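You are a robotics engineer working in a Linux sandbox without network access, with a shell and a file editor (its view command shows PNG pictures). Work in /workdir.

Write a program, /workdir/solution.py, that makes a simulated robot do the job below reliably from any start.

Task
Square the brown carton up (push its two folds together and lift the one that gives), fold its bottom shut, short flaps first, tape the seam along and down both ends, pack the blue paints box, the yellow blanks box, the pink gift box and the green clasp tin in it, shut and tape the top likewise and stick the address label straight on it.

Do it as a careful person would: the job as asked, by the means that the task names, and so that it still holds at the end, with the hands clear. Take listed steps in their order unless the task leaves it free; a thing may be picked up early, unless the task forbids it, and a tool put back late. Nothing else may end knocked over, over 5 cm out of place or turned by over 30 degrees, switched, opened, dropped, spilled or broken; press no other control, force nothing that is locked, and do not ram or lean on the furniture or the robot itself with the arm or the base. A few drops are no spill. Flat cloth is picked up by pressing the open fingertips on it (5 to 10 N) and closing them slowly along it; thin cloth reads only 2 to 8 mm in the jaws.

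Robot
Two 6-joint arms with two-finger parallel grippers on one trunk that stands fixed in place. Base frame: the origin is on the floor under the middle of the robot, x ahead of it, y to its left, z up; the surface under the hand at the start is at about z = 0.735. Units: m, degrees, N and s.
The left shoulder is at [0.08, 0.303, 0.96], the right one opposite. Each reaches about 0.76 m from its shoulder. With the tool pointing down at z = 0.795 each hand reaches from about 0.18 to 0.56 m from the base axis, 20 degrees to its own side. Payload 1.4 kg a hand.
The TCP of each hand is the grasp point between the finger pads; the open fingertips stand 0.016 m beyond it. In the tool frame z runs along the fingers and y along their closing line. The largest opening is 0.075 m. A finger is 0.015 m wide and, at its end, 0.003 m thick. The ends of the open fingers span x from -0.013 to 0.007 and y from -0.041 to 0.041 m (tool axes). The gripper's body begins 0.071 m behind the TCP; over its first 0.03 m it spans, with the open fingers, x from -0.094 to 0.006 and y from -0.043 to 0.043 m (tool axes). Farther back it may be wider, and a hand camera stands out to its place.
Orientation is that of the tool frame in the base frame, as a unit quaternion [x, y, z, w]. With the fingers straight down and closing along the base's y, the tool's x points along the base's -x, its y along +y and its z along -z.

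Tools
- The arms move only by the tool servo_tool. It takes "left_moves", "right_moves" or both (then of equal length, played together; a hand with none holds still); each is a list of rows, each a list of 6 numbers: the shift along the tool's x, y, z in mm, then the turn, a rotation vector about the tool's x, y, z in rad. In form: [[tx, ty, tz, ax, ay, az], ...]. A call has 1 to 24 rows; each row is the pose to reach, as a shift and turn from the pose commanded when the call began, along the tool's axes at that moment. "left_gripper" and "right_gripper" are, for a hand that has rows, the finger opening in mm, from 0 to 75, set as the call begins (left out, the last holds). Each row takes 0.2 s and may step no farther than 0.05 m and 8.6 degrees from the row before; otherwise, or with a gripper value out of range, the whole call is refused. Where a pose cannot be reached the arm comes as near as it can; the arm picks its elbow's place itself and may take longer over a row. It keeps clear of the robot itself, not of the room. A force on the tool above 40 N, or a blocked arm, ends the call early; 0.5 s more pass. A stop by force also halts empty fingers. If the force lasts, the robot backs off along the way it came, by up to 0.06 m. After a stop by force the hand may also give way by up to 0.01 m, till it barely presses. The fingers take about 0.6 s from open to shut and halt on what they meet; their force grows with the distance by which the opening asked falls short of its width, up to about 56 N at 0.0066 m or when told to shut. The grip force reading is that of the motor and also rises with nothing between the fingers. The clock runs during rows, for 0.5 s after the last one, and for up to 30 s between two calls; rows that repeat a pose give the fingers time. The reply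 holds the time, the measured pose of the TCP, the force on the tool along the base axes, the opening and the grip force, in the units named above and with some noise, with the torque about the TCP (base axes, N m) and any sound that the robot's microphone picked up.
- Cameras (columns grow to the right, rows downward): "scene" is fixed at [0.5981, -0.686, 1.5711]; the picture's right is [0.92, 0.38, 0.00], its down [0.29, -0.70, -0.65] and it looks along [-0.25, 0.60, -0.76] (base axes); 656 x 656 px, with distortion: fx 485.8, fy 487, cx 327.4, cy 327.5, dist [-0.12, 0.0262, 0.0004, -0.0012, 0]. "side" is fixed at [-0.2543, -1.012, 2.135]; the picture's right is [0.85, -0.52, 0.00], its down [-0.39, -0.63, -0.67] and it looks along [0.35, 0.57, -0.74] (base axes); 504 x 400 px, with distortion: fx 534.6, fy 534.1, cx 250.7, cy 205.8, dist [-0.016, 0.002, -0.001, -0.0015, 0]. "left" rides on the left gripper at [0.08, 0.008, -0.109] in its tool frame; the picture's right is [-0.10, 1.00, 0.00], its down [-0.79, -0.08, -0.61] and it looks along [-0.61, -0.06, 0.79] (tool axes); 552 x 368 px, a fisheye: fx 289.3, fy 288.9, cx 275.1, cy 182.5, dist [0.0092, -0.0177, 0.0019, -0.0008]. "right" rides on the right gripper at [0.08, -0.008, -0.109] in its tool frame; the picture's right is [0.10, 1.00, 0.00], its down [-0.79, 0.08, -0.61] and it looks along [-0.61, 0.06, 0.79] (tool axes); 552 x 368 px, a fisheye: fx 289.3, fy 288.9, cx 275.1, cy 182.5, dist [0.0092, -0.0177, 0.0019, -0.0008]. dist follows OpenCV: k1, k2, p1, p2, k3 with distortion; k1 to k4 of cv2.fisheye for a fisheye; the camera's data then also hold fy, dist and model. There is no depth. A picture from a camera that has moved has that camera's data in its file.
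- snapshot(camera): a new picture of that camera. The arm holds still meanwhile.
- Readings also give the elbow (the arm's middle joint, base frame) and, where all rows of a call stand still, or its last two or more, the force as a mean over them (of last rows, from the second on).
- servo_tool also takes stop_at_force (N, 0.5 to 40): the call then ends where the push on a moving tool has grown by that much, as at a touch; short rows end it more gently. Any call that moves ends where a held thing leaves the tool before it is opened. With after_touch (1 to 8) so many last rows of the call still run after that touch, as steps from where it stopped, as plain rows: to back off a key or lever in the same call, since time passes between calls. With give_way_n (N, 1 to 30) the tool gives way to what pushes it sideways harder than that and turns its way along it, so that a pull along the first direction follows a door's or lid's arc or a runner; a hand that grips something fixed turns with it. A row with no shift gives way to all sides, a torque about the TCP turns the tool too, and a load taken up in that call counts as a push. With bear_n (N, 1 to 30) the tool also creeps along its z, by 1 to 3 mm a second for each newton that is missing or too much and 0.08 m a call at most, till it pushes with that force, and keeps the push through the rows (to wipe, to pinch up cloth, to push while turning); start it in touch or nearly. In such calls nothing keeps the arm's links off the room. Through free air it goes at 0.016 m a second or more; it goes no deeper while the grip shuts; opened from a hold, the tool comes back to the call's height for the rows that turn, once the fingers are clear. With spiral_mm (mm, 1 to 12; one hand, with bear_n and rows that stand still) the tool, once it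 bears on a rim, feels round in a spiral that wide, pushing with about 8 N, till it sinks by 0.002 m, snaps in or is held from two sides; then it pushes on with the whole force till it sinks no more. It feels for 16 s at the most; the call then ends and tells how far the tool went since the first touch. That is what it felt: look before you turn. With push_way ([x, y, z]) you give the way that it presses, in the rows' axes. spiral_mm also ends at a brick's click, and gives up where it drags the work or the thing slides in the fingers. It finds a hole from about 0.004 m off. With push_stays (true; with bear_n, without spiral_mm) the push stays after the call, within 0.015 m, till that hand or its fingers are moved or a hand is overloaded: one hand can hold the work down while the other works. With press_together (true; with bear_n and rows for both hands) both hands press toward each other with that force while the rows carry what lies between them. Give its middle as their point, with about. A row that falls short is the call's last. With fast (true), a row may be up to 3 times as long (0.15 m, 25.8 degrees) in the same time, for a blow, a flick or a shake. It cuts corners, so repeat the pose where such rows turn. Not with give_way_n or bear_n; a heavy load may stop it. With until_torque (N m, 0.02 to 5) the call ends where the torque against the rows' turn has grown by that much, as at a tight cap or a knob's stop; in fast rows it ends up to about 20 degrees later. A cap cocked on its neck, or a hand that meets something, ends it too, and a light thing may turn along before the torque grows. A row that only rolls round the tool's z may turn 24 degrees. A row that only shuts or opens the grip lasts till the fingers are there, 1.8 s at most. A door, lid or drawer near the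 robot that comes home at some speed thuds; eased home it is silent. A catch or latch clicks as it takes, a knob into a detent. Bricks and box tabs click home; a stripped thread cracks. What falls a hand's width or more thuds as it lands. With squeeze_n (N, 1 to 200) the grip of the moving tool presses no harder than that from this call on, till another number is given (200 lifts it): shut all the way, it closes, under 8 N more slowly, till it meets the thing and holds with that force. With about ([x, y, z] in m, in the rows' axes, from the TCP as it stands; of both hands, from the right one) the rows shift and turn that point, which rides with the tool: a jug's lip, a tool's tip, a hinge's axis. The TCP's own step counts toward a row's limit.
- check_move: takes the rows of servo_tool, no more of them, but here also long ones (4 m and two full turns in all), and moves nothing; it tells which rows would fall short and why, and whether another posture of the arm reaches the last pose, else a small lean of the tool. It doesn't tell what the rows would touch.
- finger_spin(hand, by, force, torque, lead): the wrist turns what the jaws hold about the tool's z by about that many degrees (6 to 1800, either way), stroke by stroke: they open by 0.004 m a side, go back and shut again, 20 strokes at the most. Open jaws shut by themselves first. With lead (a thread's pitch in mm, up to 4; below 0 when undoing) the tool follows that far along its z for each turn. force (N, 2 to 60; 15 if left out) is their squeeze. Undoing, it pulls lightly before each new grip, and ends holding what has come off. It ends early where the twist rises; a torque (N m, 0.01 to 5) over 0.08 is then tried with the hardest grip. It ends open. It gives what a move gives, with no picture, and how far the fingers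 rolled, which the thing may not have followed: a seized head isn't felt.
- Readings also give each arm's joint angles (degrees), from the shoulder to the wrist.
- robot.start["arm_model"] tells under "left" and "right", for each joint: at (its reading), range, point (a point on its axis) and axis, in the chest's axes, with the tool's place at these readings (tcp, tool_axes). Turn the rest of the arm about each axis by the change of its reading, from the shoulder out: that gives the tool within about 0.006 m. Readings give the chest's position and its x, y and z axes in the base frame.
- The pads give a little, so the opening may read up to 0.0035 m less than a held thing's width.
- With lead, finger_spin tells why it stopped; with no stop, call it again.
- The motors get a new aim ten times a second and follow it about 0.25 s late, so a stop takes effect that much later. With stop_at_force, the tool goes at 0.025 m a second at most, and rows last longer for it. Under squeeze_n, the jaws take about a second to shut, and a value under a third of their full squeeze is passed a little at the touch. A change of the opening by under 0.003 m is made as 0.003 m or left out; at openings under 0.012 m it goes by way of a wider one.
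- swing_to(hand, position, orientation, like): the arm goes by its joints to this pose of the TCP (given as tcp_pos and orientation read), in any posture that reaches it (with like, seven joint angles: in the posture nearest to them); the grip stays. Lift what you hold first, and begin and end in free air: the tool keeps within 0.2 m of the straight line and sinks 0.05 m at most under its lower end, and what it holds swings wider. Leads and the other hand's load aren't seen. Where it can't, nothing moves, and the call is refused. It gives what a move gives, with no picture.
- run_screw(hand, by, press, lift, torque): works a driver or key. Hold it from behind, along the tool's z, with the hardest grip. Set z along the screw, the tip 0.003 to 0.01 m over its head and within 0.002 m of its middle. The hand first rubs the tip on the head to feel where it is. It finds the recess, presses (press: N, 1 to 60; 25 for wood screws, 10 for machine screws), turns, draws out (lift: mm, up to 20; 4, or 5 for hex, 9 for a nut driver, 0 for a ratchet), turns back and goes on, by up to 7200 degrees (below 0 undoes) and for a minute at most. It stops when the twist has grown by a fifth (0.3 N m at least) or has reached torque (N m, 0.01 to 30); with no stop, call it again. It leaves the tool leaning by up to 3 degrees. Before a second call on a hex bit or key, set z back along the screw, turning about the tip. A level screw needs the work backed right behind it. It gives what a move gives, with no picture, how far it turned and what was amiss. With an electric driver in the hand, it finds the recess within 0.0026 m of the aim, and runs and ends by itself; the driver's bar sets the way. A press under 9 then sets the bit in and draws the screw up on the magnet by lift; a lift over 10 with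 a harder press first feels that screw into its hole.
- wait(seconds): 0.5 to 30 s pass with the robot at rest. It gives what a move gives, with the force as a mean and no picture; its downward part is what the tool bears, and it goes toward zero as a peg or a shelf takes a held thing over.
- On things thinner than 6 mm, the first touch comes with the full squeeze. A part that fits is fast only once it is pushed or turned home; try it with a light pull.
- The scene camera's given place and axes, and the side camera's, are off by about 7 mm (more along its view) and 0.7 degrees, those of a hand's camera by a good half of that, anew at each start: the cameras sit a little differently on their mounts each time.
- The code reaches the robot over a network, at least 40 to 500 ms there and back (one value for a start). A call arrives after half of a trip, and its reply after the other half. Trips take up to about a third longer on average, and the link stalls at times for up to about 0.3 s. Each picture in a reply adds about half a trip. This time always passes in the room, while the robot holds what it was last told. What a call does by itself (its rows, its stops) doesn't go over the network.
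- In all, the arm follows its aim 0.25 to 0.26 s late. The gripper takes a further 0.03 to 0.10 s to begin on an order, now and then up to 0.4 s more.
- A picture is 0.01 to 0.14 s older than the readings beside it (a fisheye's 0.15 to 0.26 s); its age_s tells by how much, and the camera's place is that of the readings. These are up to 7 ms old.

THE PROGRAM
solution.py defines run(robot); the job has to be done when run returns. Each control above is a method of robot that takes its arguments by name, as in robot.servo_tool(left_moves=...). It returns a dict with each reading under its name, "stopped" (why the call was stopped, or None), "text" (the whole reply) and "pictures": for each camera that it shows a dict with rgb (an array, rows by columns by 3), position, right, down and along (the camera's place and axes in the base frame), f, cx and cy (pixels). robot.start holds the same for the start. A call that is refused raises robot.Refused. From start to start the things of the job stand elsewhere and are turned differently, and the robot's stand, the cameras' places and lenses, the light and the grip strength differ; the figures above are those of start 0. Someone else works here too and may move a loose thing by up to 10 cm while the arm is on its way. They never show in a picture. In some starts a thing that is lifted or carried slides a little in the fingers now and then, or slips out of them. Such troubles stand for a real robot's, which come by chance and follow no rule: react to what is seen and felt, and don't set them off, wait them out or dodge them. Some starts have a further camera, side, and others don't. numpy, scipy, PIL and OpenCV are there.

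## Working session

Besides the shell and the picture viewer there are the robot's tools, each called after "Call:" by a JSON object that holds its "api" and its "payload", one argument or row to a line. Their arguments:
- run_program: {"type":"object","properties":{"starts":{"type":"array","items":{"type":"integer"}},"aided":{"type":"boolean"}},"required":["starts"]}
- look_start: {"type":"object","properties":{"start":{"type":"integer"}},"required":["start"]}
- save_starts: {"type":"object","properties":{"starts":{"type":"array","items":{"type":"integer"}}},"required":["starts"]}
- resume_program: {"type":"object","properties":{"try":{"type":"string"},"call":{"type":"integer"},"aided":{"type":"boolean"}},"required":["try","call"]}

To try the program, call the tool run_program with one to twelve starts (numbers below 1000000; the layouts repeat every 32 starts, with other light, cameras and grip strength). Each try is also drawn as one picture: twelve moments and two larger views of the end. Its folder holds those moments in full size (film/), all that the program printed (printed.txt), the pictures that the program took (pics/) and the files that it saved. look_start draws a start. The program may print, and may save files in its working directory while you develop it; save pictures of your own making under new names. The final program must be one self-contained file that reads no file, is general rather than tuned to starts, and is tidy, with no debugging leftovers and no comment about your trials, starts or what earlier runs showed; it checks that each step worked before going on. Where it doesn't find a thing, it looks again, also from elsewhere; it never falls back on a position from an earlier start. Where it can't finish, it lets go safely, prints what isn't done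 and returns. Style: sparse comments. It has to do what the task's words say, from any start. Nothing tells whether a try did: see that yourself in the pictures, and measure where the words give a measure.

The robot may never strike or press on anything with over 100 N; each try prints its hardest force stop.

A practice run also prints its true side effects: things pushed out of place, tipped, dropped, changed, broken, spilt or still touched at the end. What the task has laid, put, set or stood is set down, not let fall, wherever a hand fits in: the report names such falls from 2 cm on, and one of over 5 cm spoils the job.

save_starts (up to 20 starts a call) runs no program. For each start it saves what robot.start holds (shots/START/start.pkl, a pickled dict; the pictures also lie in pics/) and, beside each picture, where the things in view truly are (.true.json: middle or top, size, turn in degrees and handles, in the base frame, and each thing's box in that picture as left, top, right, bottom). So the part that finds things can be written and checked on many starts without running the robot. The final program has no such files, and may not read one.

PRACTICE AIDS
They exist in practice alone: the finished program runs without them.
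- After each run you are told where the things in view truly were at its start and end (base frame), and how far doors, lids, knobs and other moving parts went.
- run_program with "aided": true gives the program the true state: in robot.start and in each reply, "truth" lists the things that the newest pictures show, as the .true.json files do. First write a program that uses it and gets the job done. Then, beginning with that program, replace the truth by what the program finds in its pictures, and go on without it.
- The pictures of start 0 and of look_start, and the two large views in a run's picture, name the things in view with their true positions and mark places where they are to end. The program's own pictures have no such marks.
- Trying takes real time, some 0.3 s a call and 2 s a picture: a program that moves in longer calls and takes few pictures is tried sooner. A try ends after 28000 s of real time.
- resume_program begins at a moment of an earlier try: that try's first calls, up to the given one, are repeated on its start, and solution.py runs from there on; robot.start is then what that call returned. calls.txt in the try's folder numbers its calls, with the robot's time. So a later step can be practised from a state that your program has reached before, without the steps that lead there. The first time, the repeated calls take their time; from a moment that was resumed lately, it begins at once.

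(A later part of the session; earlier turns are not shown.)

```bash
cd /workdir; cat dev/hands.py; cat dev/work.py
```

```text
from eyes import *

GRIP_WIDTH = {'gun': 0.022, **{tint: size[1] for tint, size in GOODS.items()}}
HEIGHT = {'gun': 0.043, **{tint: size[2] for tint, size in GOODS.items()}}
BY_HANDLE = [tip((-0.114, -0.0274, 0.007 + lean / 9000), down(0, lean)) for lean in (0, 15, 28)]
FOR_TAPING = frame((-0.089, -0.0274, 0.023), down(180))
ROLLER = vec(0.105, -0.0594, 0.029)
PACKING_LEANS, ANY_LEANS = {'blue': 30, 'yellow': 30, 'pink': 30, 'green': 10}, (10, 0, 20, 30, -12, 38, -25)


def holds(name, leans):
    """Tool poses in the frame of a thing."""
    if name == 'gun':
        return BY_HANDLE + [tip((-0.092, -0.0274, 0.009), down(180, lean)) for lean in (0, -20, 20)]
    turns = range(0, 360, 20 if name == 'green' else 180)
    return [tip((0, 0, 0.009 + abs(lean) / 7000), down(yaw, lean)) for lean in leans for yaw in turns]


def alike(a, b):
    return np.hypot(*(a - b)[:2]) < 0.02 and abs(wrap(a[2] - b[2])) < 8


class Hands(Eyes):
    """Picking things up and putting them down."""

    def attempt(self, step, *args, tries=3, arms=None):
        for left in reversed(range(tries)):
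            try:
                return step(*args)
            except (Failure, ValueError, self.robot.Refused) as trouble:
                say('!!', step.__name__, args[:1], trouble); say(traceback.format_exc()[-500:])  #dbg
                self.withdraw(arms or self.arms)
                if not left:
                    raise Failure(str(trouble))

    def withdraw(self, arms):
        """Stop pushing, let go of what is only pinched and draw the hands back a little."""
        for arm in arms:
            if arm.held and arm.width < arm.span - 0.012:
                self.unload(arm)
            arm.contact = arm.contact if arm.held else TIP
            try:
                self.move({arm: arm.goal}, push={arm: NONE}, rows=3, jaws=None if arm.held else {arm: max(arm.width + 0.012, 0.03)})
                if self.space.ruler()(arm.balls()) < 0.03:
                    self.move({arm: arm.within(up(arm.goal if arm.held else arm.goal @ frame((0, 0, -0.04)), 0.03))}, step=0.015)
            except (Failure, self.robot.Refused):
                pass

    def load(self, arm, name, hold):
        arm.held, arm.hold, arm.span = name, hold, arm.width
        arm.cargo = placed(inv(hold), filling([(frame(middle), half) for middle, half in BULK[name]]))
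        arm.weight, heavy, contact = (4.6, (-0.017, -0.014, 0.029), ROLLER) if name == 'gun' else (0.8, (0, 0, 0.017), NONE)
        arm.heavy, arm.contact = at(inv(hold), heavy), at(inv(hold), contact)

    def unload(self, arm):
        arm.held, arm.weight, arm.cargo, arm.contact = None, 0.0, Arm.cargo, TIP

    def graspable(self, arm, name):
        """A test of whether the hand can come down to a tool pose on this thing."""
        roomy = self.roomy(arm, GRIP_WIDTH[name] + 0.022, (name, 'flat'))
        return lambda T: roomy(T, 3, 0.004) and roomy(arm.within(up(T, 0.08)), 1, 0.015) and arm.room(up(T, 0.035)) > -1

    def find_again(self, name):
        """Look for a thing that has slipped from the fingers, and lay it flat if it has tumbled."""
        for _ in range(4):
            if name in self.space or self.packer(name).held == name:
                return
            self.stand_aside(TABLE_TOP, [arm for arm in self.arms if not arm.held and not arm.push.any()])
            lie = self.search(name, lies=LIES[name])
            if lie is not FLAT:
                del self.space[name]
                self.lay_flat(name, lie)
        raise Failure(f'the {WORDS[name]} does not lie flat')

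    def righting(self, name, lie):
        """A grasp and hold for a thing that has tumbled, and a spot and pose that turn it as far back as the table lets the hand go."""
        arm, G, (middle, half) = self.packer(name), planar(self.seen[name]) @ lie, BULK[name][0]
        roomy, rest, p = self.roomy(arm, 0.06), bulk_of(name, self.seen[name], lie)[1:], at(G, middle)
        p[2] = max(TABLE + 0.025, p[2] + (np.abs(G[2, :3]) @ half - (0.016 if name == 'green' else 0.004)) * (name in GOODS))

        def usable(T, room, gap):
            return roomy(T, room, gap) and roomy(T @ frame((0, 0, -0.06)), 0, gap) and arm.room(arm.within(up(T, 0.07))) > 0

        # A thing that is taken a little askew turns square to the jaws as they shut.
        grasps = [(T @ frame(R=rx(askew)), inv(G) @ T) for askew in (0, 15, -15, 30, -30) for lean in (*ANY_LEANS, 50) for way in (90, -90)
                  for axis in range(3) if half[axis] < 0.028 and abs(G[2, axis]) < 0.2 for T in [frame(p, down(heading(G[:3, axis]) + way, lean))]]
        grasps = [(T, hold) for T, hold in grasps if usable(T, 1, 0.002) and (not rest or clearance(rest, placed(T, hand_balls(0.03))) > 0)]
        test, fingers = self.graspable(arm, name), hand_balls(0.045 if name == 'gun' else 0.055)
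        spots = [spot for spot in self.free_spots(name, np.arange(0, 360, 30), self.turning)[:500]
                 if any(test(planar(spot) @ hold) for hold in holds(name, (10, 30)))]
        for tilt, (T, hold) in itertools.product((0, 20, 32, 43, 90), grasps[:10]):
            for axis, over in itertools.product(((1, 0, 0), (-1, 0, 0), (0, 1, 0), (0, -1, 0)), (0, 180)[:1 + (name in GOODS)]):
                S = frame((*middle[:2], 0)) @ resting(name, turn(axis, tilt) @ rx(over)) @ hold
                for spot in spots if (placed(S, fingers) @ (0, 0, 1, -1)).min() > 0.004 else ():
                    if usable(planar(spot) @ S, 6, 0.01):
                        say('lay flat', name, tilt, arm.angles(T), spot, arm.angles(planar(spot) @ S))  #dbg
                        return T, hold, spot, planar(spot) @ S
        raise Failure(f'the {WORDS[name]} cannot be taken as it lies')

    def lay_flat(self, name, lie):
        arm, (T, hold, self.spot, S) = self.packer(name), self.righting(name, lie)
        self.space[name] = bulk_of(name, self.seen[name], lie)
        try:
            self.travel({arm: T @ frame((0, 0, -0.06))}, {arm: 0.06 if name == 'gun' else 0.072})
        finally:
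            del self.space[name]
        self.settle(arm)
        self.move({arm: T}, step=0.012)
        if self.grip(arm, 0, 200 if name == 'gun' else 30, rows=5) < 0.015:
            raise Failure(f'the {WORDS[name]} is not held well')
        self.load(arm, name, hold)
        self.move({arm: arm.within(up(T, 0.07))}, step=0.02)
        self.lower_to(arm, S)
        self.grip(arm, arm.width + 0.018, rows=4)
        self.move({arm: arm.goal @ frame((0, 0, -0.06))}, step=0.012)
        self.seen[name] = self.spot

    def take(self, arm, name, hold):
        self.find_again(name)
        x, width = self.seen[name], GRIP_WIDTH[name]
        above = {arm: arm.within(up(planar(x) @ hold, 0.08))}
        self.travel(above, {arm: width + 0.024})
        self.settle(arm)
        found = self.note_down(name, self.refit(name, [self.look(arm.name)], x, 0.025), 0.5, 0.3)
        if not found:
            self.stand_aside(vec(*x[:2], TABLE)[None], [arm])
            self.search(name)
        T = planar(self.seen[name]) @ hold
        if not (found or alike(self.seen[name], x)) or not self.roomy(arm, width + 0.02, (name, 'flat'))(T, -1, -0.004):
            raise Failure(f'the {WORDS[name]} is not where it was')
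        if not found:
            self.travel(above)
        self.move({arm: arm.within(up(T, 0.052), 0)}, step=0.015)
        self.settle(arm)
        self.move({arm: arm.within(up(T, HEIGHT[name] - 0.022), -1)}, step=0.012)
        if arm.lag[2] > 0.009:
            raise Failure(f'a fingertip came down on the {WORDS[name]}')
        self.move({arm: T}, step=0.012)
        self.grip(arm, 0, 200 if name == 'gun' else 30, rows=4)
        say(self.robot.n, 'took', name, arm.width, arm.lag)  #dbg
        if not -0.009 < arm.width - width < 0.003:
            raise Failure(f'the {WORDS[name]} is not held well')
        self.load(arm, name, inv(planar(self.seen[name])) @ arm.pose)
        self.home.setdefault(name, self.seen[name])
        del self.space[name]
        self.move({arm: [up(T, 0.02), arm.within(up(T, 0.075))]}, step=0.02)

    def lower_to(self, arm, T):
        """Bring what a hand holds down until the table bears it."""
        self.travel({arm: arm.within(up(T, 0.07))})
        self.move({arm: up(T, 0.02)}, step=0.02)
        self.settle(arm)
        for height in (0.008, 0.002, -0.004, -0.009, -0.014):
            self.move({arm: up(T, height)})
            if arm.pose[2, 3] - arm.goal[2, 3] > 0.004:
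                break
        self.unload(arm)
        self.move({arm: up(arm.goal, arm.pose[2, 3] - arm.goal[2, 3])})

    def put(self, arm, x):
        name, T = arm.held, planar(x) @ arm.hold
        self.lower_to(arm, T)
        self.grip(arm, GRIP_WIDTH[name] + 0.024, rows=3)
        self.seen[name], self.space[name] = vec(*x), bulk_of(name, x)
        self.move({arm: [arm.within(up(T, 0.035), 0), arm.within(up(T, 0.08))]})
        self.note_down(name, self.refit(name, [self.look(arm.name)], x, 0.025), 0.5, 0.3)

    def on_table(self, name, x):
        """Whether all of a thing would be on the table there."""
        P = filling(bulk_of(name, x))
        return P[:, 0].min() > self.near + 0.03 and P[:, 1].min() > self.right + 0.03

    def packer(self, name):
        return self.R if name in ('green', 'gun') else self.L

    def onward_hold(self, name, x, test=None):
        """The hold by which one of the goods goes from there into the carton, or the tape gun to where it is bound."""
        arm = self.packer(name)
        if name == 'gun':
            roomy = self.roomy(arm, 0.042, (name, 'flat'))
            return next((hold for hold in [self.by_handle, *holds(name, ())] if all(roomy(planar(p) @ hold, 0, -0.002) for p in (x, self.bound))), None)
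        test = test or self.graspable(arm, name)
        for off in (0, -5, 5):
            usable = [hold for hold in holds(name, [PACKING_LEANS[name] + off]) if test(planar(x) @ hold)]
            if usable:
                return max(usable, key=lambda hold: arm.room(planar(x) @ hold))
        return None

    def free_spots(self, name, turns, reserved):
        """Places for a thing with these turns from the way that its arm faces, the nearest and roomiest first."""
        arm, x, others, spots = self.packer(name), self.seen[name], self.space.boxes((name,)), []
        period = 360 if max(turns) > 90 else 180
        for p in grid(np.arange(self.near + 0.05, 0.66, 0.03), arm.side * np.arange(0.1, 0.66, 0.03)).reshape(-1, 3):
            facing = heading(p - (0.06, 0.3 * arm.side, 0))
            for yaw in x[2] + wrap(facing + turns - x[2], period) if name != 'green' or period > 180 else x[2:]:
                spot = vec(p[0], p[1], yaw)
                gap = min(clearance(others, filling(bulk_of(name, spot))), clearance(bulk_of(name, spot), reserved) + 0.015)
                if gap > 0.022 and self.on_table(name, spot):
                    away = np.hypot(*(spot - x)[:2]) + abs(wrap(yaw - facing, 180)) / 600 if period < 360 else np.hypot(*(p[:2] - (0.42, 0.35 * arm.side)))
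                    spots.append((away - 4 * min(gap, 0.05), spot))
        return [spot for _, spot in sorted(spots, key=lambda s: s[0])]

    def staging(self, name, reserved):
        """A hold and a place to which a thing can be moved so that it is out of the way and easy to take onward."""
        test, best = self.graspable(self.packer(name), name), (None, None)
        usable = [hold for hold in holds(name, ANY_LEANS) if test(planar(self.seen[name]) @ hold)]
        turns, count = (np.arange(0, 360, 30), 400) if name == 'gun' else (vec(0, 30, -30, 60, -60), 60)
        for spot in self.free_spots(name, turns, reserved)[:count] if usable else ():
            hold = next((hold for hold in usable if test(planar(spot) @ hold)), None)
            if hold is not None and self.onward_hold(name, spot, test) is not None:
                return hold, spot
            if hold is not None and best[0] is None:
                best = hold, spot
        return best

    def slides(self, name):
        """Poses of a fingertip on one of the goods, with shifts that bring it nearer or into the open; the best first."""
        arm, x = self.packer(name), self.seen[name]
        roomy, test, others = self.roomy(arm, 0, (name,)), self.graspable(arm, name), self.space.boxes((name,))
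        inward, options = unit(vec(0.06 - x[0], 0.3 * arm.side - x[1], 0)), []
        for aside, far in itertools.product((0, 25, -25, 55, -55, 90, -90), (0.05, 0.09)):
            shift = rz(aside) @ inward * far
            gap = min(clearance(others, filling(bulk_of(name, x + s * shift))) for s in (0.5, 1))
            gain = min(gap, 0.015) * 3000 + 30 * any(test(planar(x + shift) @ hold) for hold in holds(name, ANY_LEANS))
            for lean, roll, past in itertools.product((20, 35, 45, 55, 65), (0, 90, -90), (0.01, 0, -0.01)):
                T = tip(vec(x[0], x[1], TABLE + GOODS[name][2]) - past * unit(shift), down(heading(-inward), lean, roll))
                if self.on_table(name, x + shift) and all(roomy(shifted(T, d), 0, 0.004) for d in (NONE, shift)):
                    options.append((gain + min(arm.room(T), 6) * 3 - lean / (2 if roll else 1.5) + 100 * shift @ inward + 800 * past, T, shift))
        return [option[1:] for option in sorted(options, key=lambda option: -option[0])]

    def slide(self, name):
        """Slide one of the goods that cannot be grasped where it stands under a fingertip, in another posture if it does not follow."""
        arm, tried = self.packer(name), []
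        for _ in range(4):
            x = self.seen[name]
            T, shift = next(((T, shift) for T, shift in self.slides(name) if all(apart(T, S)[1] > 5 for S in tried)), (None, None))
            if T is None:
                break
            tried.append(T)
            say('slide', name, shift, arm.angles(T))  #dbg
            self.travel({arm: arm.within(up(T @ frame((0, 0, -0.04)), 0.035), 1)}, {arm: 0})
            self.settle(arm)
            self.note_down(name, self.refit(name, [self.look(arm.name)], x, 0.025), 0.5, 0.3)
            x, T = self.seen[name], shifted(T, (self.seen[name] - x) * (1, 1, 0))
            self.move({arm: [arm.within(up(T, 0.03), -1), arm.within(up(T, 0.005), -1)]}, step=0.012)
            self.bear({arm: -8 * UP})
            self.tell('on it', arm)  #dbg
            self.move({arm: shifted(T, shift)}, step=0.012, push={arm: 2 * unit(shift) - 8 * UP})
            self.tell('slid', arm)  #dbg
            self.bear({arm: NONE})
            self.move({arm: arm.within(up(arm.goal, 0.05))})
            self.seen[name], self.space[name] = x + shift, bulk_of(name, x + shift)
            self.stand_aside(vec(*x[:2], TABLE)[None], [arm])
            self.search(name)
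            if (self.seen[name] - x)[:2] @ unit(shift)[:2] > 0.02:
                return
        raise Failure(f'the {WORDS[name]} is out of reach')

    def restage(self, name, reserved):
        arm = self.packer(name)
        self.find_again(name)
        hold, spot = (arm.hold, self.spot) if arm.held else self.staging(name, reserved)
        if hold is None:
            return False
        self.spot = spot
        if not arm.held:
            self.take(arm, name, hold)
        self.put(arm, spot)
        return True
from seal import *

FLOOR = 0.0085
# For each turn of the carton about its seam, the height of its middle.
POSTURES = {180: 0.127, -90: 0.077, 90: 0.077, 0: 0.053}
# Where each of the goods enters the carton and where it ends: x, x, y, z, and its tilt away from the wall.
STOWAGE = {'blue': (-0.035, -0.058, 0.037, FLOOR, 15), 'yellow': (-0.04, -0.062, -0.037, FLOOR, -15),
           'pink': (-0.04, -0.06, -0.03, FLOOR + GOODS['yellow'][2], -8), 'green': (0.025, 0.024, 0.028, FLOOR, 6)}
LABEL_SIDE = -0.029
ON_CARTON = frame((0, LABEL_SIDE, TOP), rz(180))
LABEL = Shape([('white', [(*p, 0) for p in oblong(-0.057, 0.057, -0.038, 0.038)])])


def on_end(pivot, yaw, arm, gap):
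    """One corner of the shut fingertips against an end wall, so that the carton can swing about it."""
    R = rz(yaw + 90 - 90 * arm.side)
    return tip(pivot + R[:, 0] * (END + 0.003 + gap), R @ rx(-30 * arm.side) @ down(180, 40, -120 * arm.side))


class Job(Sealing):
    """Turning the carton over, packing and labelling it."""

    def see_posture(self):
        """How the carton with its shut bottom is turned about its seam, and its place."""
        x = np.r_[self.box[:2, 3], heading(self.box[:3, 0]), 0, OPEN]
        self.stand_aside(filling(self.space['carton'])[:, :3], self.arms)
        pics, fits = self.overview(), []
        for roll, high in POSTURES.items():
            shape = carton_shape(lambda x, T=frame(high * UP, rx(roll)): planar(x) @ T, SHUT)
            fit = Fit(pics, shape, seek(pics, shape, x, 0.08, range(-24, 25, 8)), (0.03, 0.03, 10, 0, 4, 4, 4, 4), (9, 6, 4, 3, 2.5))
            fits.append((fit.count * fit.support, roll, fit, shape))
        _, roll, fit, shape = max(fits, key=lambda f: f[0])
        say('postures', [(f[1], round(f[0])) for f in fits]); self.robot.judge_carton(pics, shape, fit)  #dbg
        if fit.support < 0.6:
            raise Failure('the carton is not as it should be')
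        self.place_carton(planar(fit.x) @ frame(POSTURES[roll] * UP, rx(roll)), fit.x[4:], SHUT)
        return roll, fit.x[:3]

    def swing(self, pivot, high, low, yaw):
        """Hang the carton between two fingertips at a pivot, let it swing round and set it down on the bench."""
        def clasp(p, yaw, gap=0.0):
            return {arm: on_end(p, yaw, arm, gap) for arm in self.arms}

        def squeeze(yaw, force):
            return {arm: -arm.side * force * rz(yaw)[:, 0] for arm in self.arms}

        now, spot = heading(self.box[:3, 0]), self.bench[:3, 3]
        self.travel(clasp(pivot, now, 0.022), {arm: 0 for arm in self.arms})
        self.settle(*self.arms)
        self.move(clasp(pivot, now), step=0.006, push=squeeze(now, 1))
        self.bear(squeeze(now, 6))
        self.tell('clasp', *self.arms)  #dbg
        self.space['carton'] = [(frame(spot + 0.09 * UP, rz(yaw)), (0.112, 0.13, 0.09))]
        self.move(clasp(spot + (high - 0.03) * UP, 98), step=0.012, push=squeeze(98, 6))
        self.move(clasp(spot + high * UP, 98), step=0.008)
        self.move(clasp(spot + high * UP, yaw), rows=8, push=squeeze(yaw, 6))
        self.tell('hung', *self.arms)  #dbg
        self.move(clasp(spot + low * UP, yaw), step=0.009)
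        self.tell('down', *self.arms)  #dbg
        self.bear(squeeze(yaw, 0))
        self.move(clasp(spot + low * UP, yaw, 0.022))
        self.box = frame(spot, rz(yaw))

    def turn_upright(self):
        for _ in range(6):
            roll, x = self.see_posture()
            if roll == 0:
                return
            if roll == 180:
                self.swing(at(planar(x), (0, 0.05, 0.121)), 0.205, 0.128, 98)
            else:
                self.swing(at(planar(x), (0, -0.032 * np.sign(roll), 0.075)), 0.14, 0.084, SEAM)
        raise Failure('the carton does not turn over')

    def fetch(self, name):
        """Take one of the goods as it has to be held for packing, moving it first if that cannot be done where it is."""
        for _ in range(4):
            self.check_on(name)
            hold = self.onward_hold(name, self.seen[name])
            if hold is not None:
                return self.take(self.packer(name), name, hold)
            if not self.restage(name, self.turning):
                self.slide(name)
        raise Failure(f'the {WORDS[name]} cannot be taken')

    def lies_inside(self, name):
        """Whether the packing hand's camera shows one of the goods in the carton, from where it is or from above."""
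        arm = self.packer(name)
        points = at(self.box, grid(np.arange(-0.105, 0.106, 0.005), np.arange(-0.07, 0.071, 0.005)))
        for again in (False, True):
            pic = self.peer(arm, self.box[:3, 3]) if again else self.look(arm.name)
            if pic:
                match, blue = (from_above([pic], tint, points)[0].astype(np.float32) for tint in (name, 'blue'))
                if name == 'yellow':
                    match *= 1 - cv2.dilate(blue, np.ones((5, 5)))
                say('  inside', name, match.sum())  #dbg
                if match.sum() > 8:
                    return True
        return False

    def stow(self, name):
        arm = self.packer(name)
        if not arm.held:
            if name not in self.space and self.lies_inside(name):
                return
            self.find_again(name)
            self.fetch(name)
        F, (entry, x, y, z, tilt) = up(self.see_carton(loose=4), TABLE - self.box[2, 3]), STOWAGE[name]
        facing = heading(-arm.hold[:3, 0])
        hold = frame(R=rz(90 + 90 * arm.side - facing + wrap(facing, 180) * (name != 'green'))) @ arm.hold

        def pose(x, y, z, share=1.0, margin=0):
            return arm.within(F @ frame((x, y, z), rx(tilt * share)) @ hold, margin)

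        z += 0.025 * abs(np.sin(np.radians(tilt)))
        way = [pose(entry, 0, 0.215, 0, 6), pose(entry, 0.6 * y, 0.137, 0.6, 4), pose(x + 0.002, y, 0.097, 1, 2)]
        self.travel({arm: way[0]})
        self.settle(arm)
        self.move({arm: way[1:]}, step=0.015)
        self.settle(arm)
        self.tell('in', arm)  #dbg
        self.move({arm: [pose(x + 0.002, y, z + 0.01), pose(x, y, z - 0.002)]}, step=0.011)
        self.tell('set', arm)  #dbg
        if arm.lag[2] > 0.017 or np.hypot(*arm.lag[:2]) > 0.025:
            self.move({arm: way[::-1]}, step=0.02)
            raise Failure(f'the {WORDS[name]} does not go in')
        self.unload(arm)
        self.grip(arm, arm.width + 0.011, rows=3)
        self.move({arm: [pose(x + 0.002, y, z + 0.03), *way[::-1]]}, step=0.02)
        self.tell('out', arm)  #dbg
        if not self.lies_inside(name):
            raise Failure(f'the {WORDS[name]} is not in the carton')

    def pack(self):
        self.attempt(self.set_straight, SEAM)
        for name in STOWAGE:
            self.stand_aside(filling(self.space['carton'])[:, :3], [self.other(self.packer(name))])
            self.attempt(self.stow, name, tries=4)
            self.checkpoint(name)  #dbg

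    def return_gun(self):
        if 'gun' in self.home:
            self.attempt(self.move_gun, self.home['gun'], tries=4)

    def peel_label(self, pinches):
        """Pinch the label's free end, deeper at each try, and lift it off the feeder; gives the hold."""
        L, deep = self.L, next(pinches)
        self.check_on('label')
        A, roomy = planar(self.seen['label'], TABLE + LABEL_HIGH), self.roomy(L, 0.026, ('label',))
        holds = [tip((deep - 0.057, 0, 0), down(yaw, lean, -90)) for lean in (65, 72, 57, 50) for yaw in (0, 12, -12, 24, -24)]
        hold = next((h for h in holds if all(roomy(A @ h @ frame((0, 0, -back)), 3, 0.01) for back in (0, 0.06))), holds[0])
        self.travel({L: A @ hold @ frame((0, 0, -0.06))}, {L: 0.026})
        self.settle(L)
        pics, shape = [self.look(L.name)], SHAPES['label'].posed(lambda x: planar(x, TABLE + x[3]))
        starts = [seek(pics, shape, np.r_[self.seen['label'], z], 0.025, (-6, 0, 6)) for z in np.linspace(-0.02, 0.02, 9)]
        fit = Fit(pics, shape, max(starts, key=lambda x: likeness(pics, shape, x)), (0.01, 0.01, 5, 0.01), (14, 9, 6, 4, 3, 2.5))
        say('  close', self.seen['label'], fit.x, fit.support, fit.count, fit.shown)  #dbg
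        if fit.support < 0.55:
            self.stand_aside(A[None, :3, 3], [L])
            self.search('label')
            raise Failure('the label is not where it was')
        A = planar(fit.x, TABLE + LABEL_HIGH + fit.x[3])
        self.move({L: A @ hold @ frame((0, 0, -0.03))}, step=0.015)
        self.settle(L)
        self.move({L: [up(A @ hold, -0.002), up(A @ hold, -0.022 * hold[2, 2])]}, step=0.008, rows=2)
        self.grip(L, 0, rows=6)
        self.tell(('label', L.width), L)  #dbg
        self.move({L: up(A @ hold, 0.025)}, step=0.006)
        self.move({L: L.within(up(A @ hold @ frame((0, 0, -0.02)), 0.07))}, step=0.012)
        self.travel({L: up(self.box @ ON_CARTON @ hold, 0.08)})
        spots = grid(np.linspace(-0.045, 0.045, 7), np.linspace(-0.028, 0.028, 5), LABEL_HIGH)
        white, shown = from_above(self.overview(), 'white', at(planar(self.seen['label']), spots))
        say('  feeder', white.mean(), shown.mean())  #dbg
        if white.sum() > 0.6 * max(shown.sum(), 8):
            raise Failure('the label is still on the feeder')
        return hold

    def stick_label(self):
        L, R = self.arms
        self.attempt(self.set_straight, SEAM)
        hold = self.attempt(self.peel_label, iter((0.012, 0.015, 0.018, 0.02)), tries=4)
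        self.checkpoint('peeled')  #dbg
        B = self.box
        A = B @ ON_CARTON

        def dab(x, high=0.0):
            return R.within(B @ tip((x, LABEL_SIDE, TOP + high), down(0, 35)))

        self.settle(L)
        self.move({L: [up(A @ hold, 0.04), up(A @ hold, 0.006)]}, step=0.008)
        self.travel({R: dab(-0.04, 0.04)}, {R: 0.036})
        for x in (-0.04, -0.005):
            self.move({R: [dab(x, 0.015), dab(x)]}, step=0.01, push={R: NONE})
            self.bear({R: -6 * UP})
        self.grip(L, 0.008, rows=3)
        self.move({L: shifted(L.goal, 0.05 * B[:3, 0])}, step=0.008)
        self.move({L: L.within(shifted(L.goal, 0.04 * B[:3, 0] + 0.055 * UP))})
        self.stand_aside(at(B, TOP * UP)[None], [L])
        self.move({R: up(R.goal, 0.012)}, rows=2, push={R: NONE})
        for width, xs in ((0.056, (0.02, 0.046, -0.02, -0.046)), (0.016, (-0.046, -0.015, 0.015, 0.046))):
            self.rub_down([B @ frame((x, LABEL_SIDE, TOP)) for x in xs], width)
        self.stand_aside(at(B, TOP * UP)[None], [R])
        self.see_label()

    def see_label(self):
        """Make sure that the label lies on the carton, and straight."""
        B = self.see_carton()
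        pics, shape = self.overview(), LABEL.posed(lambda x: planar(x, B[2, 3] + TOP))
        x = seek(pics, shape, np.r_[(B @ ON_CARTON)[:2, 3], heading(B[:3, 0])], 0.03, range(-16, 17, 4))
        fit = Fit(pics, shape, x, (0.02, 0.02, 10))
        say('  label', at(inv(B), (*fit.x[:2], 0))[:2], wrap(fit.x[2] - heading(B[:3, 0]), 180), fit.support, fit.count, fit.shown)  #dbg
        if fit.support < 0.5 or abs(wrap(fit.x[2] - heading(B[:3, 0]), 180)) > 8:
            raise Failure('the label is not straight on the carton')

    def stand_bottom_up(self):
        self.attempt(self.drag_flat)
        self.attempt(self.square_up, tries=4)

    def steps(self):
        return (('finding the things', lambda: self.attempt(self.get_bearings)),
                ('making room', self.clear_table),
                ('squaring the carton', self.stand_bottom_up),
                ('shutting and taping the bottom', lambda: self.seal(False)),
                ('turning the carton upright', lambda: self.attempt(self.turn_upright)),
                ('packing', self.pack),
                ('shutting and taping the top', lambda: self.seal(True)),
                ('putting the tape gun back', self.return_gun),
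                ('labelling', self.stick_label))

    def give_up(self):
        """Put down what is held, return the tape gun and draw the hands back, as far as that can be done."""
        def put_back(arm):
            if arm.held in GOODS:
                self.put(arm, self.seen[arm.held])

        def draw_back():
            self.stand_aside(vec(0.45, 0, TABLE)[None], self.arms)

        self.withdraw(self.arms)
        for step, *args in ((put_back, self.L), (put_back, self.R), (self.return_gun,), (draw_back,)):
            with contextlib.suppress(Failure):
                self.attempt(step, *args, tries=1)


def run(robot):
    robot = Spy(robot)  #dbg
    job = Job(robot)
    steps = job.steps()
    for k, (what, step) in enumerate(steps):
        say('#####', what, robot.n)  #dbg
        try:
            step()
        except (Failure, ValueError, robot.Refused) as trouble:
            say('FAILED', what, trouble, traceback.format_exc())  #dbg
            print(f'Stopped because {trouble}. Not done: ' + '; '.join(what for what, _ in steps[k:]) + '.')
            job.give_up()
            return
        keep(job, what)  #dbg
    print('The carton is packed, sealed and labelled.')
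```

```bash
cd /workdir; cat dev/setup.py; cat dev/harness.py
```

```text
from hands import *

SEAM = 112
UPPER_TIP = vec(-0.003, 0.007, 0.016)


def at_fold(C, gap=0.0):
    """The left hand at the fold of the flat carton that stays."""
    return C @ tip((0, 0.185 + gap, 0.004), rx(-38) @ down(), (-0.003, -0.003, 0.016))


def fold_point(angle):
    return vec(0, -0.035, CARD) + rx(-angle) @ vec(0, -2 * HALF_SHORT, 0)


def under_fold(C, angle, gap=0.0):
    """The right hand at the fold that gives, when that has been raised by an angle."""
    R = rx(np.interp(angle, (60, 140), (38, 15))) @ down(0, np.interp(angle, (20, 90), (0, 15)))
    return C @ tip(fold_point(angle) - (0, gap, 0), R, UPPER_TIP)


def pinch(pitch, aside=15):
    return ry(pitch) @ rz(aside) @ down(0, 90, -90)


def on_top_flap(x):
    """The poses from before to round the uppermost bottom flap of the lying carton."""
    middle = tube(x) @ vec(0, 0, 0, 1) * 2 - planar(x) @ vec(0, HALF_SHORT, CARD / 2, 1)
    top = frame(middle[:3], rz(x[2]))
    return [top @ frame((-0.142, 0, 0.022), pinch(42)), top @ frame((-0.095, 0, 0.002), pinch(25))]


class Setup(Hands):
    """Making room, and raising the flat carton to an open one that stands bottom up."""

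    shear = 8

    def squaring_room(self, x):
        """The spheres that carton and hands take while it is dragged to x and squared there."""
        C, flat = planar(x), self.seen['flat']
        sweep = [box for s in (0.25, 0.5, 0.75, 1) for box in bulk_of('flat', flat + s * np.r_[x[:2] - flat[:2], wrap(x[2] - flat[2])])]
        lean = [(C @ frame((0, 0.195, 0), rx(-45)) @ frame((0, 0, 0.075)), (0.13, 0.02, 0.075))]
        hands = [self.L.balls(at_fold(C, 0.015), 0), self.R.balls(under_fold(C, 2, 0.015), 0.008)]
        return np.vstack([filling(sweep + lean), *hands])

    def parking(self, reserved):
        """A place where the tape gun can be changed from the hold by which it is fetched to that for taping, with the former."""
        R, boxes, options = self.R, self.space.boxes(('flat', 'gun', *GOODS)), []
        goods, test = [self.space[name] for name in GOODS if name in self.space], self.graspable(R, 'gun')
        hold = next((hold for hold in BY_HANDLE if test(planar(self.seen['gun']) @ hold)), BY_HANDLE[-1])
        for x in itertools.product(np.arange(0.28, 0.66, 0.03), np.arange(-0.62, -0.2, 0.03), (-110, -95, -80, -65, 65, 80, 95, 110)):
            room = min(R.room(up(planar(x) @ T, high)) for T in (hold, FOR_TAPING) for high in (0, 0.05))
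            if room > 3 and x[0] > self.near + 0.06 and x[1] > self.right + 0.07:
                gun = filling(bulk_of('gun', x))
                hand = np.vstack([R.balls(planar(x) @ T, 0.045) for T in (hold, FOR_TAPING)])
                gap = min(clearance(bulk_of('gun', x), reserved), clearance(boxes, np.vstack([gun, hand])) - 0.01)
                crowd = sum(clearance(thing, np.vstack([gun, hand])) < 0.015 for thing in goods)
                options.append((min(gap, 0.03) * 600 + 1.5 * min(room, 12) - 6 * crowd + 20 * min(x[1] - self.right, 0.14), gap, vec(*x)))
        return max(options, key=lambda option: option[0], default=(0, -1, None))[1:] + (hold,)

    def plan_table(self):
        """Choose where the carton is squared and worked on, and where the tape gun waits."""
        self.bench = frame((max(0.43, self.near + 0.09), 0, TABLE), rz(SEAM))
        boxes, spots, least = self.space.boxes(('flat', 'gun', *GOODS)), [], max(0.39, self.near + 0.06)
        self.turning = np.array([(*at(self.bench, p), 0.05) for p in grid(*[np.linspace(-0.12, 0.12, 7)] * 2, 0.03).reshape(-1, 3)
                                 if np.hypot(*p[:2]) < 0.13])
        for x in itertools.product(least + vec(0, 0.025, 0.05), np.arange(-0.14, 0.1, 0.03), (-10, 0, 10, 20, 30)):
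            x = vec(*x)
            poses = on_top_flap(np.r_[x, 0]) + [under_fold(planar(x), a) for a in (2, 90, 140)]
            room = min(self.L.room(at_fold(planar(x))), *map(self.R.room, poses))
            if room > 0:
                gap = min(clearance(boxes, self.squaring_room(x)), *(clearance(boxes, self.R.balls(T)) + 0.02 for T in poses[:2]))
                spots.append((np.abs((x - (0.42, -0.02, 3)) / (0.05, 0.06, 20)).sum() - 300 * min(gap, 0.025) - min(room, 15) / 8, x))
        plans = []
        for cost, x in sorted(spots, key=lambda spot: spot[0])[:8]:
            room = np.vstack([self.squaring_room(x), self.turning])
            gap, park, hold = self.parking(room)
            plans.append((cost - 200 * min(gap, 0.02), x, park, hold, room))
            if gap > 0.02:
                break
        _, self.squaring, self.park, self.by_handle, room = min(plans, key=lambda plan: plan[0])
        hands = [self.R.balls(planar(self.park) @ T, 0.045) for T in (self.by_handle, FOR_TAPING)]
        self.reserved = np.vstack([room, filling(bulk_of('gun', self.park)), *hands])

    def move_gun(self, x):
        """Bring the tape gun to a place, by way of another if no one hold serves for both."""
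        R, self.bound = self.R, x
        for _ in range(4):
            if R.held:
                self.put(R, self.spot)
            self.find_again('gun')
            if alike(self.seen['gun'], x) and 'gun' in self.home:
                return
            hold, self.spot = self.onward_hold('gun', self.seen['gun']), x
            if hold is None:
                hold, self.spot = self.staging('gun', self.turning)
            if hold is None:
                hold, self.spot = self.by_handle, x
            self.take(R, 'gun', hold)
        raise Failure('the tape gun does not stay where it is put')

    def clear_table(self):
        """Move the goods out of the way of the work, and the tape gun to where it waits."""
        pics = self.overview()
        for name in GOODS:
            self.check_on(name, pics)
        self.plan_table()
        say('plan', self.squaring, self.park)  #dbg
        for turn_no in range(4):
            in_the_way = [name for name in GOODS if clearance(self.space[name], self.reserved) < (0.001 if name in self.home else 0.01)]
            moved = [self.attempt(self.restage, name, self.reserved) for name in in_the_way]
            if in_the_way and not any(moved):
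                self.attempt(self.slide, in_the_way[turn_no % len(in_the_way)])
        self.park_gun()

    def park_gun(self):
        self.attempt(self.move_gun, self.park, tries=4, arms=[self.R])

    def check_on(self, name, pics=None):
        """Look for a thing anew if the fixed cameras show that it is no longer where it was."""
        pics = pics or self.overview()
        fit = self.refit(name, pics, self.seen[name], 0.015)
        if fit.shown > 0.6 and fit.support < 0.45:
            self.search(name, pics)

    def see_flat(self):
        self.stand_aside(filling(self.space['flat'])[:, :3], self.arms)
        pics = self.overview()
        if not self.note_down('flat', self.refit('flat', pics, self.seen['flat'], 0.04), 0.7):
            self.search('flat', pics)
        return self.seen['flat']

    def drag_flat(self):
        """Slide the flat carton under two fingertips to where it is squared."""
        for _ in range(5):
            x = self.see_flat()
            by = np.r_[self.squaring[:2] - x[:2], wrap(self.squaring[2] - x[2])]
            if np.abs(by / (0.012, 0.018, 6)).max() < 1:
                return
            by /= np.ceil(abs(by[2]) / 50 + 1e-6)
            line = rz(-x[2] - by[2] / 2)[:, 1]
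            line *= min(0.13, 0.095 / (abs(line[0]) + 1e-6))

            def tips(s, high=0.0):
                return {arm: arm.within(tip(at(planar(x + s * by), arm.side * line + (0.011 + high) * UP),
                                            rx(-15 * arm.side) @ down(0, 10))) for arm in self.arms}

            self.travel(tips(0, 0.05), {self.L: 0, self.R: 0})
            self.move(tips(0), step=0.015)
            self.bear({arm: -4 * UP for arm in self.arms})
            way = [tips(s) for s in np.linspace(0.2, 1, 5)]
            pull = {arm: 1.5 * units((way[-1][arm] - way[-2][arm])[:3, 3]) - 4 * UP for arm in self.arms}
            self.move({arm: [poses[arm] for poses in way] for arm in self.arms}, step=0.015, push=pull)
            self.bear({arm: NONE for arm in self.arms})
            self.move(tips(1, 0.04), step=0.02)
            self.seen['flat'], self.space['flat'] = x + by, bulk_of('flat', x + by)
        raise Failure('the carton does not slide')

    def push_folds(self, C):
        """Push the two folds of the flat carton together until the one that gives rises."""
        L, R = self.arms
        Y = C[:3, 1]
        self.bear({L: -2 * UP, R: -2 * UP})
        self.move({L: at_fold(C), R: R.within(under_fold(C, 2))}, rows=10, push={L: -5 * Y - 2 * UP, R: 5 * Y - 2 * UP})
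        start = {arm: arm.touch for arm in self.arms}
        self.tell('touch', L, R)  #dbg
        for force, lift in ((14, 0), (18, 0.012), (22, 0.02), (26, 0.026), (28, 0.035)):
            self.move({L: at_fold(C), R: R.within(up(under_fold(C, 2), lift))}, rows=3, push={L: -force * Y - 2 * UP, R: force * Y + 0.5 * UP})
            closed, risen = (R.touch - start[R] - L.touch + start[L]) @ Y, (R.touch - start[R])[2]
            self.tell((force, round(closed, 3), round(risen, 3)), L, R)  #dbg
            if closed > 0.035:
                raise Failure('a fingertip slipped over the fold')
            if risen > 0.022:
                return
        raise Failure('the fold does not rise')

    def raise_fold(self, start):
        """Carry the fold that gives up and over, so far beyond square that it springs back to square."""
        L, R = self.arms
        C = planar(self.seen['flat'])
        Y = C[:3, 1]
        L.contact, R.contact = vec(-0.003, -0.003, 0.016), UPPER_TIP
        self.travel({L: up(at_fold(C, 0.015), 0.035), R: R.within(up(under_fold(C, start, 0.015), 0.035))}, {L: 0, R: 0.008})
        self.move({L: at_fold(C, 0.015), R: R.within(under_fold(C, start, 0.015))}, step=0.01)
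        if start < 10:
            self.push_folds(C)
        else:
            self.move({L: at_fold(C), R: R.within(under_fold(C, start))}, rows=6, push={L: -2 * Y - 2 * UP, R: Y})
        for angle, aim, share in ((25, 0.185, 1), (45, 0.185, 1), (65, 0.185, 1), (85, 0.185, 1), (100, 0.185, 1), (110, 0.12, 1),
                                  (112, 0.09, 1), (125, 0.11, 1), (136, 0.11, 1), (120, 0.1, 0.4), (95, 0.03, 0)):
            if angle < start:
                continue
            bracing = L.push.any() and angle < 112
            way, arc = unit(vec(0, aim, 0) - fold_point(angle)), rx(-angle)[:, 2]
            force = C[:3, :3] @ way * min(14, share * min(0.1 + 0.016 * angle, 0.9) / 0.15 / max(way @ arc, 0.05))
            self.move({L: at_fold(C) if bracing else L.within(shifted(at_fold(C), 0.1 * Y + 0.13 * UP)), R: R.within(under_fold(C, angle))},
                      step=0.015, push={R: force, L: bracing * (-(force @ Y) * Y - 2 * UP)})
            if angle > 130:
                self.call('wait', seconds=4)
            self.tell(angle, L, R)  #dbg
        self.move({R: R.within(shifted(R.goal, 0.03 * UP - 0.04 * Y))})
        L.contact = R.contact = TIP

    def watch(self, shape, x, spread, shift=0.03, turns=(-10, -5, 0, 5, 10), least=0.6):
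        """The carton's shape as the fixed cameras see it, if need be with the free hands drawn aside."""
        for again in (False, True):
            if again:
                self.stand_aside(shape.corners(x).reshape(-1, 3), [arm for arm in self.arms if not arm.push.any() and not arm.held])
            pics = self.overview()
            fit = Fit(pics, shape, seek(pics, shape, x, shift, turns), spread, (9, 6, 4, 3, 2.5))
            self.robot.judge_carton(pics, shape, fit)  #dbg
            if fit.support > least and fit.shown > (0.3 if again else 0.55):
                return fit.x
        raise Failure('the carton is not as it should be')

    def see_tube(self):
        """Where the lying carton is and how far it has been raised."""
        self.space['flat'] = [(planar(self.seen['flat']) @ frame((0, 0.07, 0.077)), (0.13, 0.17, 0.08))]
        self.stand_aside(filling(self.space['flat'])[:, :3], self.arms)
        pics, shape = self.overview(), carton_shape(tube, OPEN)
        starts = [seek(pics, shape, np.r_[self.seen['flat'], shear, OPEN], 0.05, (-10, 0, 10)) for shear in (10, -5, -20, -40, -60, -85)]
        fit = max((Fit(pics, shape, x, (0.03, 0.03, 10, 10, 0, 0, 0, 0), (9, 6, 4, 3, 2.5)) for x in starts), key=lambda f: f.count * f.support)
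        self.robot.judge_carton(pics, shape, fit)  #dbg
        if fit.support < 0.6:
            raise Failure('the carton is not as it should be')
        self.seen['flat'], self.space['flat'] = fit.x[:3], carton_bulk(tube(fit.x), OPEN, OPEN)
        return fit.x

    def stand_up(self, x):
        """Pinch the lying carton by a bottom flap and stand it bottom up at the bench."""
        R, (before, around) = self.R, on_top_flap(x)
        self.travel({R: up(before, 0.06)}, {R: 0.065})
        self.move({R: before}, step=0.015)
        self.move({R: around}, step=0.015)
        self.move({R: up(around, 0.02)}, rows=5, jaws={R: 0}, squeeze_n=200)
        self.tell('pinch', R)  #dbg
        if not 0.0012 < R.width < 0.006:
            self.move({R: [around, before, up(before, 0.06)]}, step=0.015, jaws={R: 0.065})
            raise Failure('the flap is not pinched')
        C, D = frame(around[:3, 3], rz(x[2])), self.bench @ frame((0, HALF_SHORT, 0), rz(90))
        way = [C @ frame((0.01, 0, 0.115), pinch(35)), frame((D[0, 3], -0.02, 1.03), rz(-25) @ pinch(65)),
               frame((D[0, 3], -0.07, 1.02), rz(-80) @ pinch(90)), D @ frame((0, 0, 0.26), pinch(100))]
        self.move({R: way}, step=0.025)
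        self.move({R: D @ frame((0, 0, 0.222), pinch(95))}, step=0.01)
        self.grip(R, 0.04, rows=3)
        del self.space['flat']
        self.place_carton(up(self.bench, 0.127), OPEN, OPEN)
        self.move({R: R.within(D @ frame((0.003, 0, 0.28), pinch(105)), 0)})

    def square_up(self):
        """Raise the carton from wherever it has got to, until it stays square, and stand it up."""
        for _ in range(4):
            if 'flat' not in self.space:
                return
            x = self.see_tube()
            if x[3] > -7:
                return self.stand_up(x)
            if x[3] < -80:
                self.drag_flat()
            self.raise_fold(2 if x[3] < -80 else 90 + x[3])
        raise Failure('the carton does not stay square')

    def place_carton(self, B, upper, lower):
        self.box, self.upper, self.lower = B, upper, lower
        self.space['carton'] = carton_bulk(B, upper, lower)

    def see_carton(self, upper=None, loose=0, **options):
        """The frame of the standing carton, given roughly how its upper flaps stand."""
        high, upper = self.box[2, 3], self.upper if upper is None else upper
        x = np.r_[self.box[:2, 3], heading(self.box[:3, 0]), self.shear, upper]
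        x = self.watch(carton_shape(lambda x: planar(x, high), self.lower), x,
                       (0.03, 0.03, 10, 1.5 + abs(self.shear) / 2, *[loose] * 4), **options)
        self.shear = x[3]
        self.place_carton(planar(x, high), x[4:], self.lower)
        return self.box

    def checkpoint(self, tag):  #dbg
        type(self.robot).__name__ == 'Dry' or keep(self, tag)  #dbg

    def tell(self, what, *arms):  #dbg
        say(self.robot.n, what, *['%s lag %s P %s' % (a.name[0], (a.lag * 1000).round(0), a.pressing.round(0)) for a in arms], self.robot.peek())  #dbg
import pickle, os, sys, time, traceback
import numpy as np
np.set_printoptions(precision=3,suppress=True,linewidth=200)
_log=None
def say(*a):
    global _log
    if _log is None: _log=open('log.txt','w')
    print(*a,file=_log,flush=True)
class Spy:
    """Counts calls, logs replies and keeps the newest truth."""
    def __init__(s,robot,n=0):
        s._r=robot; s.peeking=0; s.start=robot.start; s.Refused=robot.Refused; s.n=n; s.truth={}; s.log=[]; s._take(robot.start)
    def _take(s,r):
        for t in r.get('truth') or []: s.truth[t['name']]=dict(t,n=s.n)
    def __getattr__(s,name):
        if name.startswith('__'): raise AttributeError(name)
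        f=getattr(s._r,name)
        def g(**k):
            r=f(**k); s.n+=1; s._take(r); s.last=r
            extra=[l for l in r['text'].split('\n') if not l.startswith(('clock','left_','right_','chest','left joints','right joints','stops so far','stopped in row'))]
            if name!='snapshot' and (extra or r.get('stopped')): say('  [%d]'%s.n,name,r.get('stopped'),extra,*(['of',len(k.get('left_moves') or k.get('right_moves') or [])] if r.get('stopped') else []))
            return r
        return g
    def saw(s,c,pic):
        import cv2
        os.makedirs('snaps',exist_ok=True); p=s.last['pictures'][c]
        pickle.dump(({k:v for k,v in p.items() if k!='rgb'},pic.T,pic.blind.astype(np.float32),pic.cast,s.last.get('truth')),open(f'snaps/{s.n:04d}_{c}.pkl','wb')); cv2.imwrite(f'snaps/{s.n:04d}_{c}.png',p['rgb'][:,:,::-1])
    def judge(s,name,fit):
        import vt
        x=vt.true_x(s.truth,name); d=None if x is None else np.r_[(fit.x-x)[:2]*1000,vt.wrap((fit.x-x)[2],vt.SIGNS[name][3] or 1e-9)].round(1)
        say(s.n,'saw',name,fit.x,'%.2f/%d'%(fit.support,fit.count),'err',d)
    def peek(s):
        if not getattr(s,'peeking',0): return ''
        s.snapshot(camera='scene'); return s.carton()
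    def gun(s,arm,B):
        if not getattr(s,'peeking',0): return ''
        import seal as M
        s.snapshot(camera='scene'); t=s.truth.get('red tape gun')
        if not t or t['n']!=s.n or not t.get('handles'): return s.carton()
        G=arm.pose@M.inv(arm.hold); c=M.vec(*t['centre']); d=M.unit(M.vec(*t['handles'][0])-c); m=G[:3,:3]@M.unit(M.vec(-.093,-.018,0))
        T=M.frame(c,M.Rot.from_rotvec(np.cross(m,d)).as_matrix()@G[:3,:3]); a=s.truth.get('brown carton')
        Bt=B
        if a and a['n']==s.n:
            c=min((M.vec(*a['centre'])+M.rz(a['yaw'])@M.vec(0,k,0) for k in (.075,-.075)),key=lambda c:np.linalg.norm(c-B[:3,3])); h=M.heading(B[:3,0])
            Bt=M.frame(c,M.rz(h+M.wrap(a['yaw']-h,180)))
        X=(M.inv(Bt)@T)[:3,0]
        return 'TRUE %s tilt %.0f'%(((M.at(M.inv(Bt)@T,(.142,-.05,0))-(0,0,.053))*1000).round(0),np.degrees(np.arctan2(-X[2],-X[0])))
    def judge_carton(s,pics,shape,fit):
        import vt,cv2
        os.makedirs('fits',exist_ok=True)
        cv2.imwrite(f'fits/{s.n:04d}.jpg',np.hstack([vt.crop(vt.show(pic,shape,fit.x),pic,shape.corners(fit.x).reshape(-1,3).mean(0),130) for pic in pics]))
        each=[vt.Fit([pic],shape,fit.x,[1e-6]+[0]*(len(fit.x)-1),(2.5,)) for pic in pics]
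        say(s.n,'carton',fit.x[:2],fit.x[2:].round(0),*['%.2f/%d/%.1f'%(f.support,f.count,f.shown) for f in each],'|',s.carton())
    def __getstate__(s): return {}
    def __setstate__(s,d): pass
    def carton(s):
        o=[]
        for k,t in s.truth.items():
            if 'carton' in k and t['n']>=s.n-2:
                k=k.replace('brown carton','').strip()
                if 'now' in t: abs(t['now'])>2.5 and o.append(''.join(w[0] for w in k.split())+('k' if k.startswith('back') else '')+'=%g'%t['now'])
                elif not k: o.append('C%s y%g t%g'%(t['centre'],t['yaw'],t['tilt']))
                else: pass
        return ' '.join(sorted(o))
def keep(g,tag=''):
    os.makedirs('ck',exist_ok=True); pickle.dump(g,open(f'ck/{g.robot.n}.pkl','wb')); say(f'== checkpoint {g.robot.n} {tag}')
def again(robot,run,n):
    g=pickle.load(open(f'/workdir/runs/{run}/ck/{n}.pkl','rb')); g.robot=Spy(robot,n)
    import rig
    if not hasattr(g,'home'): g.home={'gun':g.gun_home}; g.spot=g.park
    for a in g.arms:
        a.span=a.span or a.width
        if not hasattr(a,'asked'): a.asked=rig.inverse(a.side,a.sent)[0]
    if not hasattr(g,'fixed'): g.fixed,g.askew,g.watching={'scene':g.scene},{'scene':g.askew},['scene']
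    if type(robot).__name__=='Dry': robot.adopt(g,run,n)
    return g
def guarded(f):
    def run(robot):
        t=time.time(); trace()
        try: f(robot)
        except Exception: say(traceback.format_exc()); print('EXC',traceback.format_exc()[-600 if type(robot).__name__=='Dry' else -90:])
        say('real time',round(time.time()-t))
    return run

def trace():
    import rig
    plain=rig.Rig.send; f=open('trace.txt','w')
    def send(g,orders,jaws=None,**k):
        n=g.robot.n; aims={a:a.aim.copy() for a in orders}; plain(g,orders,jaws,**k); ok=1
        who=[x.name for x in traceback.extract_stack()[-6:-1] if x.name not in('run','<module>','<genexpr>','<lambda>')]
        for a in orders: print(n+1,g.robot.n,'/'.join(who[-3:]),a.name[0],len(orders[a]),'ok' if ok else 'STOP','q',aims[a].round(0),'dq',(a.link(a.motor,a.way)-aims[a]).round(1),'push',a.push.round(1),'P',a.pressing.round(1),'F',a.force,'lag',round(1000*rig.apart(a.sent,a.read)[0]),'w',a.width,file=f,flush=True)
        return ok
    rig.Rig.send=send
```

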